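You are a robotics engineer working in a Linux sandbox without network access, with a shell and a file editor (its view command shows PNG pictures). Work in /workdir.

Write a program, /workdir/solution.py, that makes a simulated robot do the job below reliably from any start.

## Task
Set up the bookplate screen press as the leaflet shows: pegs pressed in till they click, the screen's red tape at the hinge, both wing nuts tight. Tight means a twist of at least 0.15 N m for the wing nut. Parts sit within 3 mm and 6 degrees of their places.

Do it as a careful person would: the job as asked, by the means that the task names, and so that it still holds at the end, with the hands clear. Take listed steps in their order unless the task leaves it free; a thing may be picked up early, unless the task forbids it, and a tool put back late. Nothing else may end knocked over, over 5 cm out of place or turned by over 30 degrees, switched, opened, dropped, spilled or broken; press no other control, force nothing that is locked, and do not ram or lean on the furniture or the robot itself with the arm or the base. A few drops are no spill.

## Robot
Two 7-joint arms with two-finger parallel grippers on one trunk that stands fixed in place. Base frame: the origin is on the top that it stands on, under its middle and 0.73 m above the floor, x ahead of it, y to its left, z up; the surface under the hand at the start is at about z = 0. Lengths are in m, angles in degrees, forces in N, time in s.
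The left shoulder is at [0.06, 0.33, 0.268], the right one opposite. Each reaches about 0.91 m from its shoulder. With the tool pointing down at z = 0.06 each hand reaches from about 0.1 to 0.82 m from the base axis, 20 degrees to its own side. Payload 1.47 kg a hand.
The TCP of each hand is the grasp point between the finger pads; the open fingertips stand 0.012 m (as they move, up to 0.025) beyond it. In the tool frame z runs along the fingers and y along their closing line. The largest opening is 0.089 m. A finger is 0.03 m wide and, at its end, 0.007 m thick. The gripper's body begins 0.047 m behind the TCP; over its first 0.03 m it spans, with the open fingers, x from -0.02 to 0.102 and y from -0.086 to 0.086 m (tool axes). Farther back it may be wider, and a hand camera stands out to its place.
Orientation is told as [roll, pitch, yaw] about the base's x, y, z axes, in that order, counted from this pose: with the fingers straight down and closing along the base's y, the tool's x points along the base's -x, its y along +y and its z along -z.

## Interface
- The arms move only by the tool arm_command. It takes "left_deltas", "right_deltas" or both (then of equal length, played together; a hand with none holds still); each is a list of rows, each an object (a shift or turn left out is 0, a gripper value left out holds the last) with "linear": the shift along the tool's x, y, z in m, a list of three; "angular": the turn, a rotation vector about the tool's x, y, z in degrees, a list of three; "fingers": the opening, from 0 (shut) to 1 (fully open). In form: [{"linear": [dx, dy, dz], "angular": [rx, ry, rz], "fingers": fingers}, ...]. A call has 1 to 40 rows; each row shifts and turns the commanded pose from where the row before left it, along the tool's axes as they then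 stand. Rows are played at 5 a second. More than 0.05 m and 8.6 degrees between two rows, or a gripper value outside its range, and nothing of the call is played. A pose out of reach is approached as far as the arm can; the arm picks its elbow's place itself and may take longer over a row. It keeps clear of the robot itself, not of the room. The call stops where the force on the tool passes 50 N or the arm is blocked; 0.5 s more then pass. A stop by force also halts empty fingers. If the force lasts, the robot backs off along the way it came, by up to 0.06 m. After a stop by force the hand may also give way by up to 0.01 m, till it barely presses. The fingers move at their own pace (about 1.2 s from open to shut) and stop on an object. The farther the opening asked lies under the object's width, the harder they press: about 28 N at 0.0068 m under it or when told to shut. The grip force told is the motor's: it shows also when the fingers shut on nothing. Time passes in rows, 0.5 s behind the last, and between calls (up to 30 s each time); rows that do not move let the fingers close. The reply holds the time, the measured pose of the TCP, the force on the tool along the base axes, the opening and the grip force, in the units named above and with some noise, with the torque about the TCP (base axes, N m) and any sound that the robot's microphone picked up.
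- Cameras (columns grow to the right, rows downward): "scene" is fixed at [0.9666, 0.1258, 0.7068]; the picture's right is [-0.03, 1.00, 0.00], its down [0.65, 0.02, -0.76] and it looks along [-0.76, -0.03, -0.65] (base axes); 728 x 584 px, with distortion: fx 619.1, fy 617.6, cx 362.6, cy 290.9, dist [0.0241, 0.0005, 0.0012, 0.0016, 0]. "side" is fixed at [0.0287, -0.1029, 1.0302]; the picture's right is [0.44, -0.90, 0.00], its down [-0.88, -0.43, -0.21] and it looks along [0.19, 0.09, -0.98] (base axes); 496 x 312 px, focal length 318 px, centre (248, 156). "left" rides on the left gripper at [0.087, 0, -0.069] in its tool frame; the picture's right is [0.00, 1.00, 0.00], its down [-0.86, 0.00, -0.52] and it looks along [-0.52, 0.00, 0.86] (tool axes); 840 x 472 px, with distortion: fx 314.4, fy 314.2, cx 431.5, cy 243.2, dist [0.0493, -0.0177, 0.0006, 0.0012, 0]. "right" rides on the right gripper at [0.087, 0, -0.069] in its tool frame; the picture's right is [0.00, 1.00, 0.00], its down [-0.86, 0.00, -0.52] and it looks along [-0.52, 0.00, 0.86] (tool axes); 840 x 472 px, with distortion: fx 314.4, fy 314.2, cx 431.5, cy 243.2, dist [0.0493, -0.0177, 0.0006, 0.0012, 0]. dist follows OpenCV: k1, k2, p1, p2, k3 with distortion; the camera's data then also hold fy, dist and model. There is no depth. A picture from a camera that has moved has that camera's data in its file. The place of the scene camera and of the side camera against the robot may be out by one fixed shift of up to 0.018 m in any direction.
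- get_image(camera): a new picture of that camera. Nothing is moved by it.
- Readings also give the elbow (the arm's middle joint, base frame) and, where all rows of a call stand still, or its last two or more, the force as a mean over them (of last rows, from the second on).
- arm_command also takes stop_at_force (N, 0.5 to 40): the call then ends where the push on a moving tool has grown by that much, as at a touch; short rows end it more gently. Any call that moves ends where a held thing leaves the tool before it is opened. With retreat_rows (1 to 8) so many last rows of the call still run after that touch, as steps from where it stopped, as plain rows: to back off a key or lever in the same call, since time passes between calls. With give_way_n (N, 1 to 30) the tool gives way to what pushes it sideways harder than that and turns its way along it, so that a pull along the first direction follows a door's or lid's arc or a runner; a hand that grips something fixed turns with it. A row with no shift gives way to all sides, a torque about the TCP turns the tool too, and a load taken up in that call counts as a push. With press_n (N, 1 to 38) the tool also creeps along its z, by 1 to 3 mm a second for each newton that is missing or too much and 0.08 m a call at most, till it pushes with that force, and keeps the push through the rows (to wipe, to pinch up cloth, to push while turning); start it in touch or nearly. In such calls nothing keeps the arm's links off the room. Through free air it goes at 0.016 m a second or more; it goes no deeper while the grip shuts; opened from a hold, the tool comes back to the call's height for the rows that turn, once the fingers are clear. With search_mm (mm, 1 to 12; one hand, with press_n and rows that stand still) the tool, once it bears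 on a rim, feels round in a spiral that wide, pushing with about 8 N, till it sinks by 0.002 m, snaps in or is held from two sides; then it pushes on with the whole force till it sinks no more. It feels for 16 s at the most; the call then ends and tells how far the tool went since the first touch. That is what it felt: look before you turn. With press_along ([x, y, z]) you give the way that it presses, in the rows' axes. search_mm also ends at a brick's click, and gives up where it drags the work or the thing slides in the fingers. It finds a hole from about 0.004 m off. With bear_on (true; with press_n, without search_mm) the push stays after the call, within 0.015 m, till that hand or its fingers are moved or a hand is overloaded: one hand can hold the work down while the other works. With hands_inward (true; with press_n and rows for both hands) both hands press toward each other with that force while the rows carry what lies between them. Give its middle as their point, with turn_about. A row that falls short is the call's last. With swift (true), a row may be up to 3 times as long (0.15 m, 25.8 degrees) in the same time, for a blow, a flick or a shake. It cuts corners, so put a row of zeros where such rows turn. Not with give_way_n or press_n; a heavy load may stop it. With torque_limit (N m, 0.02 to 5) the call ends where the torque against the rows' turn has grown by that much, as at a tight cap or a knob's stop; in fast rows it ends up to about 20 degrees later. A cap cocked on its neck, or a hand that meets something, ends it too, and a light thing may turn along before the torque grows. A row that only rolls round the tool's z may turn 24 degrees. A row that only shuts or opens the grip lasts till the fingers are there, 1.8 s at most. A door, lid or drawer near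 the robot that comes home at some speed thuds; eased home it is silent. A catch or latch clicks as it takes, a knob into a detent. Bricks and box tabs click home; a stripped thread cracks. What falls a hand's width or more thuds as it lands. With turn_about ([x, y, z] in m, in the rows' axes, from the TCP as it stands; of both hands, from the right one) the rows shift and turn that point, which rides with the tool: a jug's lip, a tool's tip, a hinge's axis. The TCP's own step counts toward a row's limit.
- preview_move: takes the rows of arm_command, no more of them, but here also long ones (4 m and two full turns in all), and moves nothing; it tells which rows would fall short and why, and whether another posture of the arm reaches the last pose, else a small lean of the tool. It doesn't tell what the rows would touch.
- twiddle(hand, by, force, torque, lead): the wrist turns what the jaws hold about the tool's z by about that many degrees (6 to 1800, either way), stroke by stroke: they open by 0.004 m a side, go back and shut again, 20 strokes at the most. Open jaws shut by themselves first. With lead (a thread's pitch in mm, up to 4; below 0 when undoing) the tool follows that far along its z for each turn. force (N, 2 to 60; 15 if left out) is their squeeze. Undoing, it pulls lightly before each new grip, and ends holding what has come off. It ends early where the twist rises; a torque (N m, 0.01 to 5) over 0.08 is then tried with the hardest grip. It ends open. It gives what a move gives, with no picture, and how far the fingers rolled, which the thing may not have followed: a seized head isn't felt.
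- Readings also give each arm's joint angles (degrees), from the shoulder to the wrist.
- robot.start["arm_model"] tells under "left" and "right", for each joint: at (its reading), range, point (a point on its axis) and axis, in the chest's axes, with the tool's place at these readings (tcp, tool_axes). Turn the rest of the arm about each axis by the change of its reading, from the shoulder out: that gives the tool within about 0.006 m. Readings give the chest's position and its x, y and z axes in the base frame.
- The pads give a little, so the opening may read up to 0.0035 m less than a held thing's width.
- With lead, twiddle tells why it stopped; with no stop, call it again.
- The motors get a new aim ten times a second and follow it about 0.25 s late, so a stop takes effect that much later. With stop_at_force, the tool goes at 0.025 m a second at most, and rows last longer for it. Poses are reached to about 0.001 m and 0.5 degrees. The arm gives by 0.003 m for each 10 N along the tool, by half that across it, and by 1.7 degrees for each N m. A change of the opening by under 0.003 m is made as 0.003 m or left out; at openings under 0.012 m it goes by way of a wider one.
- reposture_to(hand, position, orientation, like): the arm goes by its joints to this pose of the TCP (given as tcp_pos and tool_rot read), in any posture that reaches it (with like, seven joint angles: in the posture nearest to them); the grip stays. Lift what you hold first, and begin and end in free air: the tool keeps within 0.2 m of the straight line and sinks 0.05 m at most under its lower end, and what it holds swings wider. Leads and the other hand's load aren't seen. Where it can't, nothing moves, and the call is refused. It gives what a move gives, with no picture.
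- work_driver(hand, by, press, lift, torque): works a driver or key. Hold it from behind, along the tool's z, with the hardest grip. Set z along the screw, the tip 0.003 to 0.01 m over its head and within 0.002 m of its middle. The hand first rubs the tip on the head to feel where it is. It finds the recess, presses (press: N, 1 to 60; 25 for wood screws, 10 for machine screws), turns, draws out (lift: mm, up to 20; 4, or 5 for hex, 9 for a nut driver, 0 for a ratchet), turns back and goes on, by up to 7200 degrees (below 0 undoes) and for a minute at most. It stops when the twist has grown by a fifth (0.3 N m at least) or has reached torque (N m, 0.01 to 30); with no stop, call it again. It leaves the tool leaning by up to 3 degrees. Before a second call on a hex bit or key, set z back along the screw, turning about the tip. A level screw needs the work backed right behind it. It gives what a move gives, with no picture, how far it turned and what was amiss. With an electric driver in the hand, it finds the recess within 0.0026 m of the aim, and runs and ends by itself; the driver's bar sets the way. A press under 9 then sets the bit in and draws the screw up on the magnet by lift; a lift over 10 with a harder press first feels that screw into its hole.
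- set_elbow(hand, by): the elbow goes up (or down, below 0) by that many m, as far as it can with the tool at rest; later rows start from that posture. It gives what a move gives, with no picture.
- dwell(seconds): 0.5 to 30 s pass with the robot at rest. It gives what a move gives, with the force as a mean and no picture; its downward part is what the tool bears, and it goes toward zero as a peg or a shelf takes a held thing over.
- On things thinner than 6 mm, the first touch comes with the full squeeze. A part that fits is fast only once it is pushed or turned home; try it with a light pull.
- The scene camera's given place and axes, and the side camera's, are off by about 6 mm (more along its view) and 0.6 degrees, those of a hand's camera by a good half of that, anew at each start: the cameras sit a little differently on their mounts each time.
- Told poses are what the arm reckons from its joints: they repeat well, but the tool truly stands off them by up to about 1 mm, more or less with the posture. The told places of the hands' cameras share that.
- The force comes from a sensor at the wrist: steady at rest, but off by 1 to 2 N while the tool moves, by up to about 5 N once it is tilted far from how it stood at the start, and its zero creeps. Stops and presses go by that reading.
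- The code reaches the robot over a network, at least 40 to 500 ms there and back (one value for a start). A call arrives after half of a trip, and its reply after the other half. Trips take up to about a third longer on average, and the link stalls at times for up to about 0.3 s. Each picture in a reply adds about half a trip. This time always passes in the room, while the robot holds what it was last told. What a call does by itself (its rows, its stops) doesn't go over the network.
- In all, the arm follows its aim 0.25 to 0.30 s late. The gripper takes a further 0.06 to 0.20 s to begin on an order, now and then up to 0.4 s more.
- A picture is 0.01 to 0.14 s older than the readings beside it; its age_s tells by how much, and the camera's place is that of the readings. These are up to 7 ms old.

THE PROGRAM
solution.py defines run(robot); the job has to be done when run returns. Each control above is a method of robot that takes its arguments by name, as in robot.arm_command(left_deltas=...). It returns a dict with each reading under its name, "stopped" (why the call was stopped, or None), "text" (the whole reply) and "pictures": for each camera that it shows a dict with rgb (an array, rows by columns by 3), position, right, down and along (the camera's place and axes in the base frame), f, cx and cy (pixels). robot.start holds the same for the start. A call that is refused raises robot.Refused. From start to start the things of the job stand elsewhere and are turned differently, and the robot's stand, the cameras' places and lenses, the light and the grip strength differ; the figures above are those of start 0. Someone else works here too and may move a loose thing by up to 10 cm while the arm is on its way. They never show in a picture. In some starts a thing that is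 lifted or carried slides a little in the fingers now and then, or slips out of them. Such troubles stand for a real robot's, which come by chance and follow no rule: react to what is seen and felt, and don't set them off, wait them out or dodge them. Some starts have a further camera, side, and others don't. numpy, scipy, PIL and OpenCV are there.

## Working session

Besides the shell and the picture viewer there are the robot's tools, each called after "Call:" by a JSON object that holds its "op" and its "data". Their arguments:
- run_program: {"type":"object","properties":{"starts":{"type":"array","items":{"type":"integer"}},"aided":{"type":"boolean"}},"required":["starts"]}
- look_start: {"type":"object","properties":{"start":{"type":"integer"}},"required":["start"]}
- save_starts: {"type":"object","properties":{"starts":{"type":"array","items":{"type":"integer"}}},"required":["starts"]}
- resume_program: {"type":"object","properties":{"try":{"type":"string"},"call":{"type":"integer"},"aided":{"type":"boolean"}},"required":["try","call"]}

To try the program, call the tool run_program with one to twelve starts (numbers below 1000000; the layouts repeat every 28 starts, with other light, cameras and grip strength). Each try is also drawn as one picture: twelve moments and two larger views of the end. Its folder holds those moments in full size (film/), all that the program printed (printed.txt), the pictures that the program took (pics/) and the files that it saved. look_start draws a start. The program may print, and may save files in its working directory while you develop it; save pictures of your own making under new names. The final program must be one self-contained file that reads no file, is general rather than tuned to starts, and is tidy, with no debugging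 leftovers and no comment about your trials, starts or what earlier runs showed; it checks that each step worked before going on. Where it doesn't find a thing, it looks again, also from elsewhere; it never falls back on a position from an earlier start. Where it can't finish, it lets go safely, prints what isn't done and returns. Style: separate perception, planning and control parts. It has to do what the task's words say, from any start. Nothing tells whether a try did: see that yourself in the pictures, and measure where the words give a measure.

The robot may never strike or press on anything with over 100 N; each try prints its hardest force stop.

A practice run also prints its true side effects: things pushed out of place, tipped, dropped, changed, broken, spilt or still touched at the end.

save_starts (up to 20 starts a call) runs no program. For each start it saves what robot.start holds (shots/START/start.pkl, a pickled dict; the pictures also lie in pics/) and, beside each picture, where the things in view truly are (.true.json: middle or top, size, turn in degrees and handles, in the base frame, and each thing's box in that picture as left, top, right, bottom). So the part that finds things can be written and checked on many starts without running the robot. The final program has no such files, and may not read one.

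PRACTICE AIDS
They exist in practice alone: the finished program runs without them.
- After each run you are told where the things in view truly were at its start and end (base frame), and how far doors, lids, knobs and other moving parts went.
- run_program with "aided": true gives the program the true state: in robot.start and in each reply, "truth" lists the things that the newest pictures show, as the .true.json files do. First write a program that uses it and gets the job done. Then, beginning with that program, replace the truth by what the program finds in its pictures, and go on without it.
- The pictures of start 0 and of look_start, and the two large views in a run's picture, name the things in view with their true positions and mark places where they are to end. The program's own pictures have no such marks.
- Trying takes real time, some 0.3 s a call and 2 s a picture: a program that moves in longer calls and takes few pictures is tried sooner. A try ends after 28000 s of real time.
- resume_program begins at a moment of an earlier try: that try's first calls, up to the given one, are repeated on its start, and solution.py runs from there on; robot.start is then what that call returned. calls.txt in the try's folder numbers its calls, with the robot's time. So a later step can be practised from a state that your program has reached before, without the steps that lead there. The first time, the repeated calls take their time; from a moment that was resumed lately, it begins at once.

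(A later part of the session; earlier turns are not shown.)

```bash
cd /workdir; ls; ls runs runs/009_start31; wc -l src/*.py dev/*.py
```

```text
__pycache__
dev
pics
runs
shots
solution.py
src
start0
runs:
002_start1
004_start0
005_start0
006_start0
007_start0
008_start0
009_start31
009_start32
009_start33

runs/009_start31:
calls.txt
film
film.png
log.pkl
pics
printed.txt
solution.py
trace.txt
   96 src/00_head.py
   58 src/10_shapes.py
   70 src/20_perception.py
  197 src/30_planning.py
  101 src/40_control.py
   43 dev/cal0.py
   47 dev/collect.py
   23 dev/rec.py
    7 dev/truth.py
   64 dev/vis.py
   41 dev/xlib.py
   14 dev/xp.py
  761 total
```

```bash
cd /workdir; cat src/00_head.py src/10_shapes.py src/20_perception.py
```

```text
"""Sets up the bookplate screen press in the order of its leaflet.

The file has five parts: geometry and dimensions, perception, planning, control and the job.
Lengths are in metres, angles in degrees, forces in newtons; a pose is a 4 x 4 matrix.
"""
import itertools
from dataclasses import dataclass, field

import cv2
import numpy as np
from scipy.optimize import least_squares
from scipy.spatial.transform import Rotation


class Trouble(Exception):
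    """A step did not work out."""


# ======================================================================================
# Geometry
# ======================================================================================

MM = 0.001


def rigid(rotation=np.eye(3), position=(0, 0, 0)):
    pose = np.eye(4)
    pose[:3, :3], pose[:3, 3] = rotation, position
    return pose


def shift(x=0.0, y=0.0, z=0.0):
    return rigid(position=(x, y, z))


def turn(axis, degrees):
    i, j = {"x": (1, 2), "y": (2, 0), "z": (0, 1)}[axis]
    cos, sin = np.cos(np.radians(degrees)), np.sin(np.radians(degrees))
    pose = np.eye(4)
    pose[i, i], pose[i, j], pose[j, i], pose[j, j] = cos, -sin, sin, cos
    return pose


def nudge(step):
    """The pose of a shift (step[:3]) and a rotation vector in radians (step[3:])."""
    return rigid(cv2.Rodrigues(np.array(step[3:], float))[0], step[:3])


def invert(pose):
    return rigid(pose[:3, :3].T, -pose[:3, :3].T @ pose[:3, 3])


def transform(pose, points):
    return np.asarray(points, float) @ pose[:3, :3].T + pose[:3, 3]


def difference(a, b):
    """The shift and the rotation vector (degrees) that take pose a to pose b, in a's axes."""
    step = invert(a) @ b
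    return step[:3, 3], Rotation.from_matrix(step[:3, :3]).as_rotvec(degrees=True)


def gap(a, b):
    """Distance and angle between two poses."""
    return tuple(float(np.linalg.norm(part)) for part in difference(a, b))


def blend(a, b, share):
    linear, angular = difference(a, b)
    return a @ nudge(share * np.r_[linear, np.radians(angular)])


def heading(pose, axis=0):
    """Compass direction of one of a pose's axes."""
    return float(np.degrees(np.arctan2(pose[1, axis], pose[0, axis])))


def slant(pose):
    """Angle between a pose's z axis and the vertical, up or down."""
    return float(np.degrees(np.arccos(min(1.0, abs(pose[2, 2])))))


def box(x, y, z):
    """Corners of a box from its three ranges in millimetres."""
    return np.array(list(itertools.product(x, y, z)), float) * MM


def drum(radius, z, centre=(0, 0), sides=24):
    """Corners of an upright cylinder; all in millimetres."""
    angles = np.linspace(0, 2 * np.pi, sides, endpoint=False)
    ring = np.c_[np.cos(angles), np.sin(angles)] * radius + centre
    return np.array([(x, y, height) for height in z for x, y in ring]) * MM


DOWN = turn("y", 180)


# ======================================================================================
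# Dimensions
# ======================================================================================

# The press board's frame lies on the table under the middle of the hinge; x points from the
# pegs to the hinge.
BOARD_TOP = 20 * MM
YELLOW_HOLES = np.array([(-85, 25, 20), (-85, -25, 20), (-122, 54, 20)]) * MM
BLACK_HOLES = np.array([(-187, 68, 20), (-187, -68, 20)]) * MM
RINGS = np.vstack([YELLOW_HOLES, BLACK_HOLES])
RING_RADIUS = 8.15 * MM
STUD_TIPS = np.array([(-32, 55, 84), (-32, -55, 84)]) * MM
BOARD = [box((-212, 10), (-125, 105), (0, 20)),
         box((-65, 7), (-101, 101), (20, 34)),
         box((-47, 7), (-101, 101), (34, 43)),
         box((-185, -80), (-121, -99), (20, 32)),
         box((-35, -29), (52, 58), (34, 84)),
         box((-35, -29), (-58, -52), (34, 84))]

# The leaflet's frame lies under the middle of its lower edge; x points away from the press.
LEAFLET_LEAN = 30.0
LEAFLET_FACE = transform(turn("y", LEAFLET_LEAN), box((0, 4), (-210, 210), (2, 307)))
LEAFLET = [(turn("y", LEAFLET_LEAN), box((0, 90), (-210, 210), (0, 307))),
           (np.eye(4), box((0, 195), (-210, 210), (0, 8)))]

# The robot's camera mast, in the base frame.
MAST = [(np.eye(4), box((-2, 2), (-2, 2), (-50, 0)), 47 * MM),
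        (np.eye(4), box((-100, 70), (-25, 25), (88, 108)), 0),
        (np.eye(4), box((-32, 32), (-32, 32), (30, 90)), 0),
        (shift(z=0.1) @ turn("y", -12), box((-18, 18), (-16, 16), (0, 900)), 0)]

MAX_OPENING = 89 * MM
PAD_HALF_WIDTH = 15.5 * MM
CAMERA_SEAT = np.array([87, 0, -69]) * MM


def finger_reach(opening):
    """How far the fingertips stand beyond the TCP; they swing on 55 mm links."""
    return 25.4 * MM - 55 * MM + np.sqrt((55 * MM) ** 2 - (opening / 2 - 9 * MM) ** 2)


def finger_boxes(opening):
    """Pad, backing and knuckle of both fingers in the tool frame."""
    side, tip = opening / 2 / MM, finger_reach(opening) / MM
    return [box(x, sign * (side + np.array(y)), tip + np.array(z))
            for x, y, z in (((-15.5, 15.5), (0, 7), (-42, 0)),
                            ((-9, 9), (7, 13), (-50, -8)),
                            ((-15, 15), (0, 19), (-70, -42)),
                            ((-12, 12), (19, 50 - side / 5), (-88, -56)))
            for sign in (1, -1)]


HAND_BOXES = [box((-24, 24), (-53, 53), (-65, -42)),
              box((-37, 37), (-55, 55), (-150, -65)),
              box((72, 103), (-18, 18), (-112, -61)),
              box((37, 72), (-18, 18), (-130, -85))]


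# ======================================================================================
# Perception
# ======================================================================================

class View:
    """A picture of a hand camera with the geometry to measure in it.

    The mount holds the camera's true offset from its told place: shift, rotation vector and
    relative error of the focal length.
    """

    def __init__(self, picture, tool, opening, mount):
        self.rgb = picture["rgb"].astype(np.float32)
        axes = np.array([picture["right"], picture["down"], picture["along"]]).T
        self.told = rigid(Rotation.from_matrix(axes).as_matrix(), picture["position"])
        self.told_focus = np.array([picture["f"], picture.get("fy", picture["f"])])
        self.middle = np.array([picture["cx"], picture["cy"]])
        self.lens = np.array(picture.get("dist", np.zeros(5)), float)
        self.tool, self.opening = tool, opening
        self.remount(mount)
        self.fingers = self.cover([transform(tool, b) for b in finger_boxes(opening)], grow=12)

    def remount(self, mount):
        self.pose = self.told @ nudge(mount[:6])
        self.focus = self.told_focus * (1 + mount[6])

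    @property
    def eye(self):
        return self.pose[:3, 3]

    def project(self, points):
        local = (np.asarray(points) - self.eye) @ self.pose[:3, :3]
        flat = np.clip(local[..., :2] / np.maximum(local[..., 2:], MM), -30, 30)
        x, y = flat[..., 0], flat[..., 1]
        k1, k2, p1, p2, k3 = self.lens
        square = np.minimum(x * x + y * y, 3.0)
        radial = 1 + square * (k1 + square * (k2 + square * k3))
        bent = np.stack([x * radial + 2 * p1 * x * y + p2 * (square + 2 * x * x),
                         y * radial + 2 * p2 * x * y + p1 * (square + 2 * y * y)], -1)
        return bent * self.focus + self.middle

    def rays(self, pixels):
        bent = (np.reshape(pixels, (-1, 1, 2)) - self.middle) / self.focus
        flat = cv2.undistortPoints(bent, np.eye(3), self.lens).reshape(-1, 2)
        return np.c_[flat, np.ones(len(flat))] @ self.pose[:3, :3].T

    def ground(self, pixels, height):
        """Where the lines of sight of some pixels meet a level plane."""
        rays = self.rays(pixels)
        return self.eye + rays * ((height - self.eye[2]) / rays[:, 2:])

    def sample(self, image, pixels, outside=0.0):
        pixels = pixels.astype(np.float32)
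        return cv2.remap(image, pixels[..., 0], pixels[..., 1], cv2.INTER_LINEAR,
                         borderValue=(outside,) * 3)

    def cover(self, solids, grow=0):
        """The mask of the pixels that some convex solids cover."""
        mask = np.zeros(self.rgb.shape[:2], np.uint8)
        for corners in solids:
            if ((corners - self.eye) @ self.pose[:3, 2]).max() > 0.02:
                hull = cv2.convexHull(np.int32(self.project(corners) * 8))
                cv2.fillConvexPoly(mask, hull, 1, shift=3)
        return cv2.dilate(mask, disc(grow)) if grow else mask


def disc(radius):
    return cv2.getStructuringElement(cv2.MORPH_ELLIPSE, (2 * radius + 1,) * 2)
```

```bash
cd /workdir; cat src/30_planning.py src/40_control.py
```

```text
# ======================================================================================
# Planning
# ======================================================================================

@dataclass
class Block:
    """An obstacle: a box with rounded edges, given by its middle's pose and its half sizes."""
    pose: np.ndarray
    half: np.ndarray
    radius: float = 0.0

    @classmethod
    def around(cls, pose, corners, radius=0.0):
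        low, high = corners.min(0), corners.max(0)
        return cls(pose @ shift(*(low + high) / 2), (high - low) / 2, radius)

    def distance(self, points):
        excess = np.abs((points - self.pose[:3, 3]) @ self.pose[:3, :3]) - self.half
        outside = np.linalg.norm(np.maximum(excess, 0), axis=-1)
        return outside + np.minimum(excess.max(-1), 0) - self.radius


def skin(corners, spacing):
    """Points spread over the surface of the box around some corners."""
    ticks = [np.linspace(a, b, int(np.ceil((b - a) / spacing)) + 1)
             for a, b in zip(corners.min(0), corners.max(0))]
    grid = np.stack(np.meshgrid(*ticks, indexing="ij"), -1)
    inner = np.zeros(grid.shape[:3], bool)
    inner[1:-1, 1:-1, 1:-1] = True
    return grid[~inner]


def hand_skin(opening, spacing=6 * MM):
    """Points on the fingers and on the rest of the hand, in the tool frame."""
    fingers = finger_boxes(opening)
    return (np.vstack([skin(b, spacing) for b in fingers[:4]]),
            np.vstack([skin(b, max(spacing, 16 * MM)) for b in fingers[4:] + HAND_BOXES]))


def clearance(points, blocks, radius=0.0, enough=0.05):
    """The least distance from some spheres to the blocks, capped at what is enough."""
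    points = points.reshape(-1, 3)
    middle = (points.min(0) + points.max(0)) / 2
    spread = np.linalg.norm(points - middle, axis=1).max() + radius + enough
    return min([enough] + [float(block.distance(points).min()) - radius for block in blocks
                           if block.distance(middle) < spread])


class Kinematics:
    """One arm's joints: forward and inverse, for many postures at once."""
    LINK_RADIUS = 0.055

    def __init__(self, start, side):
        model = start["arm_model"][side]
        chest = rigid(np.array(start["chest axes"]).T, start["chest position"])
        self.zero = np.array(model["at"], float)
        self.low, self.high = np.array(model["range"], float).T
        self.points = transform(chest, model["point"])
        self.axes = np.array(model["axis"]) @ chest[:3, :3].T
        self.axes /= np.linalg.norm(self.axes, axis=1, keepdims=True)
        axes = Rotation.from_matrix(np.array(model["tool_axes"]).T).as_matrix()
        self.tool = chest @ rigid(axes, model["tcp"])
        self.base = self.points[0]
        self.sense = np.sign(self.axes[0, 2])

    def forward(self, joints):
        """Tool poses, and each joint's point and axis, for rows of joint angles."""
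        angles = np.radians(np.atleast_2d(joints) - self.zero)
        chain = np.tile(np.eye(4), (len(angles), 1, 1))
        points, axes = np.empty((2, len(angles), 7, 3))
        for k, (point, axis) in enumerate(zip(self.points, self.axes)):
            points[:, k] = chain[:, :3, :3] @ point + chain[:, :3, 3]
            axes[:, k] = chain[:, :3, :3] @ axis
            cross, angle = np.cross(np.eye(3), axis), angles[:, k, None, None]
            link = np.tile(np.eye(4), (len(angles), 1, 1))
            link[:, :3, :3] += np.sin(angle) * cross + (1 - np.cos(angle)) * (cross @ cross)
            link[:, :3, 3] = point - link[:, :3, :3] @ point
            chain = chain @ link
        return chain @ self.tool, points, axes

    def solve(self, targets, seed=None):
        """Elbow-up postures for tool poses, and whether each reaches its pose."""
        targets = np.reshape(targets, (-1, 4, 4))
        joints = self._guess(targets) if seed is None else np.broadcast_to(seed, (len(targets), 7))
        free = np.array([1, 1, 0.1, 1, 1, 1, 1])
        for _ in range(30):
            tools, points, axes = self.forward(joints)
            spin = targets[:, :3, :3] @ tools[:, :3, :3].transpose(0, 2, 1)
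            error = np.c_[targets[:, :3, 3] - tools[:, :3, 3],
                          0.3 * Rotation.from_matrix(spin).as_rotvec()]
            reached = np.linalg.norm(error, axis=1) < 0.5 * MM
            if reached.all():
                break
            levers = np.cross(axes, tools[:, None, :3, 3] - points)
            slopes = np.concatenate([levers, 0.3 * axes], axis=2) * free[:, None]
            normal = slopes.transpose(0, 2, 1) @ slopes + 1e-4 * np.eye(6)
            step = np.degrees(slopes @ np.linalg.solve(normal, error[..., None]))[..., 0] * free
            step /= np.maximum(1, np.abs(step).max(1, keepdims=True) / 20)
            joints = joints + step
            if seed is None:
                joints[:, 6] = (joints[:, 6] + 180) % 360 - 180
            joints[:, :6] = np.clip(joints[:, :6], self.low[:6], self.high[:6])
        return joints, reached

    def _guess(self, targets):
        wrist = targets[:, :3, 3] - 0.22 * targets[:, :3, 2] - self.base
        joints = np.tile([0.0, -10, 0, 135, 0, 55, 0], (len(targets), 1))
        joints[:, 0] = self.sense * np.degrees(np.arctan2(wrist[:, 1], wrist[:, 0]))
        tools, _, axes = self.forward(joints)
        spin = tools[:, :3, :3].transpose(0, 2, 1) @ targets[:, :3, :3]
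        twist = np.arctan2(spin[:, 1, 0] - spin[:, 0, 1], spin[:, 0, 0] + spin[:, 1, 1])
        joints[:, 6] = np.degrees(twist) * np.sign((axes[:, 6] * tools[:, :3, 2]).sum(1))
        return joints

    def strain(self, joints):
        """Zero for an easy posture; one and more near a joint's end or a singular posture."""
        joints = np.atleast_2d(joints)
        easy = np.array([(-120, 120), (-60, 55), (-40, 40), (60, 160), (-70, 70), (30, 110),
                         (-140, 140)])
        hard = np.array([(-170, 170), (-100, 90), (-100, 100), (20, 177), (-130, 130), (10, 160),
                         (-168, 168)])
        share = (joints[..., None] - easy) / (hard - easy)
        return (np.maximum(share, 0) ** 2).max((1, 2))

    def link_spheres(self, joints):
        """Middles of the spheres that fill the upper arm, the forearm and the wrist."""
        _, points, _ = self.forward(joints)
        shares = np.linspace(0, 1, 7)[:, None]
        return np.concatenate([points[:, a, None] * (1 - shares) + points[:, b, None] * shares
                               for a, b in ((1, 3), (3, 4), (4, 6))], axis=1)

    def column(self):
        """The fixed foot of the arm."""
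        foot = shift(*self.base[:2])
        return [Block.around(foot, box((0, 0), (0, 0), (0, 170)), 48 * MM),
                Block.around(foot, box((0, 0), (0, 0), (220, 280)), 68 * MM),
                Block.around(foot, box((0, 0), (0, 0), (-80, -50)), 78 * MM),
                Block.around(foot, box((-100, -40), (-30, 30), (0, 70)))]


class Router:
    """Finds clear ways for one arm among the blocks."""
    MARGIN = 15 * MM

    def __init__(self, kinematics, blocks, opening, load=None):
        self.kinematics, self.blocks = kinematics, blocks
        self.points = np.vstack(hand_skin(opening, 16 * MM) + (() if load is None else (load,)))

    def room(self, joints):
        """The clearance of hand, load and links in each posture."""
        tools = self.kinematics.forward(joints)[0]
        links = self.kinematics.link_spheres(joints)
        column = self.kinematics.column()
        return np.array([min(clearance(transform(tool, self.points), self.blocks + column),
                             clearance(spheres, self.blocks, Kinematics.LINK_RADIUS))
                         for tool, spheres in zip(tools, links)])

    def route(self, start, goal):
        """Postures from one posture to another, or None."""
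        least = np.minimum(self.MARGIN, self.room([start, goal]) - 2 * MM)
        for stops in self._detours(start, goal):
            path = np.vstack([np.linspace(a, b, int(np.abs(b - a).max() / 4) + 2)[1:]
                              for a, b in zip(stops, stops[1:])])
            places = self.kinematics.forward(np.vstack([start, path]))[0][:, :3, 3]
            ends = np.linalg.norm(places[1:, None] - places[[0, -1]], axis=2)
            needed = np.minimum(self.MARGIN, (least + 0.15 * ends).min(1))
            if (self.room(path) >= needed).all():
                return path
        return None

    def _detours(self, start, goal):
        yield [start, goal]
        ends = self.kinematics.forward([start, goal])[0]
        for height in (0.13, 0.2, 0.3, 0.38):
            raised = ends.copy()
            raised[:, 2, 3] = np.maximum(ends[:, 2, 3], height)
            tops, reached = self.kinematics.solve(raised, np.array([start, goal]))
            tops = np.where(reached[:, None], tops, [start, goal])
            yield [start, *tops, goal]
            tucked = tops.copy()
            tucked[:, 1:6] = (-25, 0, 150 - 120 * (height - 0.13), 0, 60)
            yield [start, tops[0], *tucked, tops[1], goal]
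            for spin in (0, 1):
                middle = tucked.copy()
                middle[:, 6] = tops[spin, 6]
                yield [start, tops[0], *middle, tops[1], goal]


def sight_pose(target, distance, yaw, lean):
    """The tool pose that shows a point in the free part of the picture.

    The line of sight has the given compass direction and leans that far from the vertical.
    """
    return (shift(*target) @ turn("z", yaw) @ turn("y", -lean) @ shift(z=distance)
            @ turn("y", 20) @ DOWN @ shift(*-CAMERA_SEAT))


# ======================================================================================
# Control
# ======================================================================================

class Hand:
    """One arm with its gripper and camera; it keeps track of the commanded pose."""
    ROW_SHIFT, ROW_TURN, CALL_ROWS = 45 * MM, 8.0, 40

    def __init__(self, robot, side):
        self.robot, self.side = robot, side
        self.kinematics = Kinematics(robot.start, side)
        self.reply = robot.start
        self.aim = self.pose
        self.mount = np.zeros(7)

    def _reading(self, name):
        return np.array(self.reply[f"{self.side}_{name}"], float)

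    @property
    def pose(self):
        rotation = Rotation.from_euler("xyz", self._reading("tool_rot"), degrees=True).as_matrix()
        return rigid(rotation, self._reading("tcp_pos")) @ DOWN

    @property
    def joints(self):
        return self._reading("joint angles")

    @property
    def opening(self):
        return float(self._reading("grip_width"))

    @property
    def force(self):
        return self._reading("force")

    @property
    def fell_short(self):
        return any("out of reach" in key for key in self.reply)

    def _rows(self, start, poses, step=ROW_SHIFT, twist=ROW_TURN):
        rows = []
        for goal in poses:
            distance, angle = gap(start, goal)
            count = max(1, int(np.ceil(max(distance / step, angle / twist) - 1e-6)))
            marks = [blend(start, goal, k / count) for k in range(count + 1)]
            for a, b in zip(marks, marks[1:]):
                linear, angular = difference(a, b)
                rows.append({"linear": linear.tolist(), "angular": angular.tolist()})
            start = goal
        return rows

    def send(self, rows, **options):
        self.reply = self.robot.arm_command(**{f"{self.side}_deltas": rows}, **options)

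    def follow(self, poses, step=ROW_SHIFT, twist=ROW_TURN, opening=None, **options):
        """Moves through some poses; tells whether the last one was reached."""
        rows = self._rows(self.aim, poses, step, twist)
        if opening is not None:
            rows[0]["fingers"] = min(1.0, opening / MAX_OPENING)
        for first in range(0, len(rows), self.CALL_ROWS):
            self.send(rows[first:first + self.CALL_ROWS], **options)
            if self.reply["stopped"] or self.fell_short:
                self.aim = self.pose
                return False
        self.aim = poses[-1]
        return True

    def can_follow(self, poses):
        rows = self._rows(self.aim, poses, 0.2, 45)[:self.CALL_ROWS]
        try:
            reply = self.robot.preview_move(**{f"{self.side}_deltas": rows})
        except self.robot.Refused:
            return False
        return not any("fall short" in key for key in reply)

    def grip(self, opening):
        self.send([{"fingers": float(np.clip(opening / MAX_OPENING, 0, 1))}])

    def rest(self, seconds=0.5):
        self.reply = self.robot.dwell(seconds=seconds)

    def sweep(self, path, goal, opening=None):
        """Follows a route of postures with the tool and ends at the goal pose."""
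        poses, kept = self.kinematics.forward(path)[0], [self.aim]
        for pose, after in zip(poses, poses[1:]):
            distance, angle = gap(kept[-1], after)
            if distance > self.ROW_SHIFT or angle > self.ROW_TURN:
                kept.append(pose)
        return self.follow(kept[1:] + [goal], opening=opening)

    def reposture(self, goal, joints):
        angles = Rotation.from_matrix((goal @ DOWN)[:3, :3]).as_euler("xyz", degrees=True)
        try:
            self.reply = self.robot.reposture_to(hand=self.side, position=goal[:3, 3].tolist(),
                                                 orientation=angles.tolist(), like=joints.tolist())
        except self.robot.Refused:
            return False
        self.aim = self.pose if self.reply["stopped"] else goal
        return not self.reply["stopped"]
```

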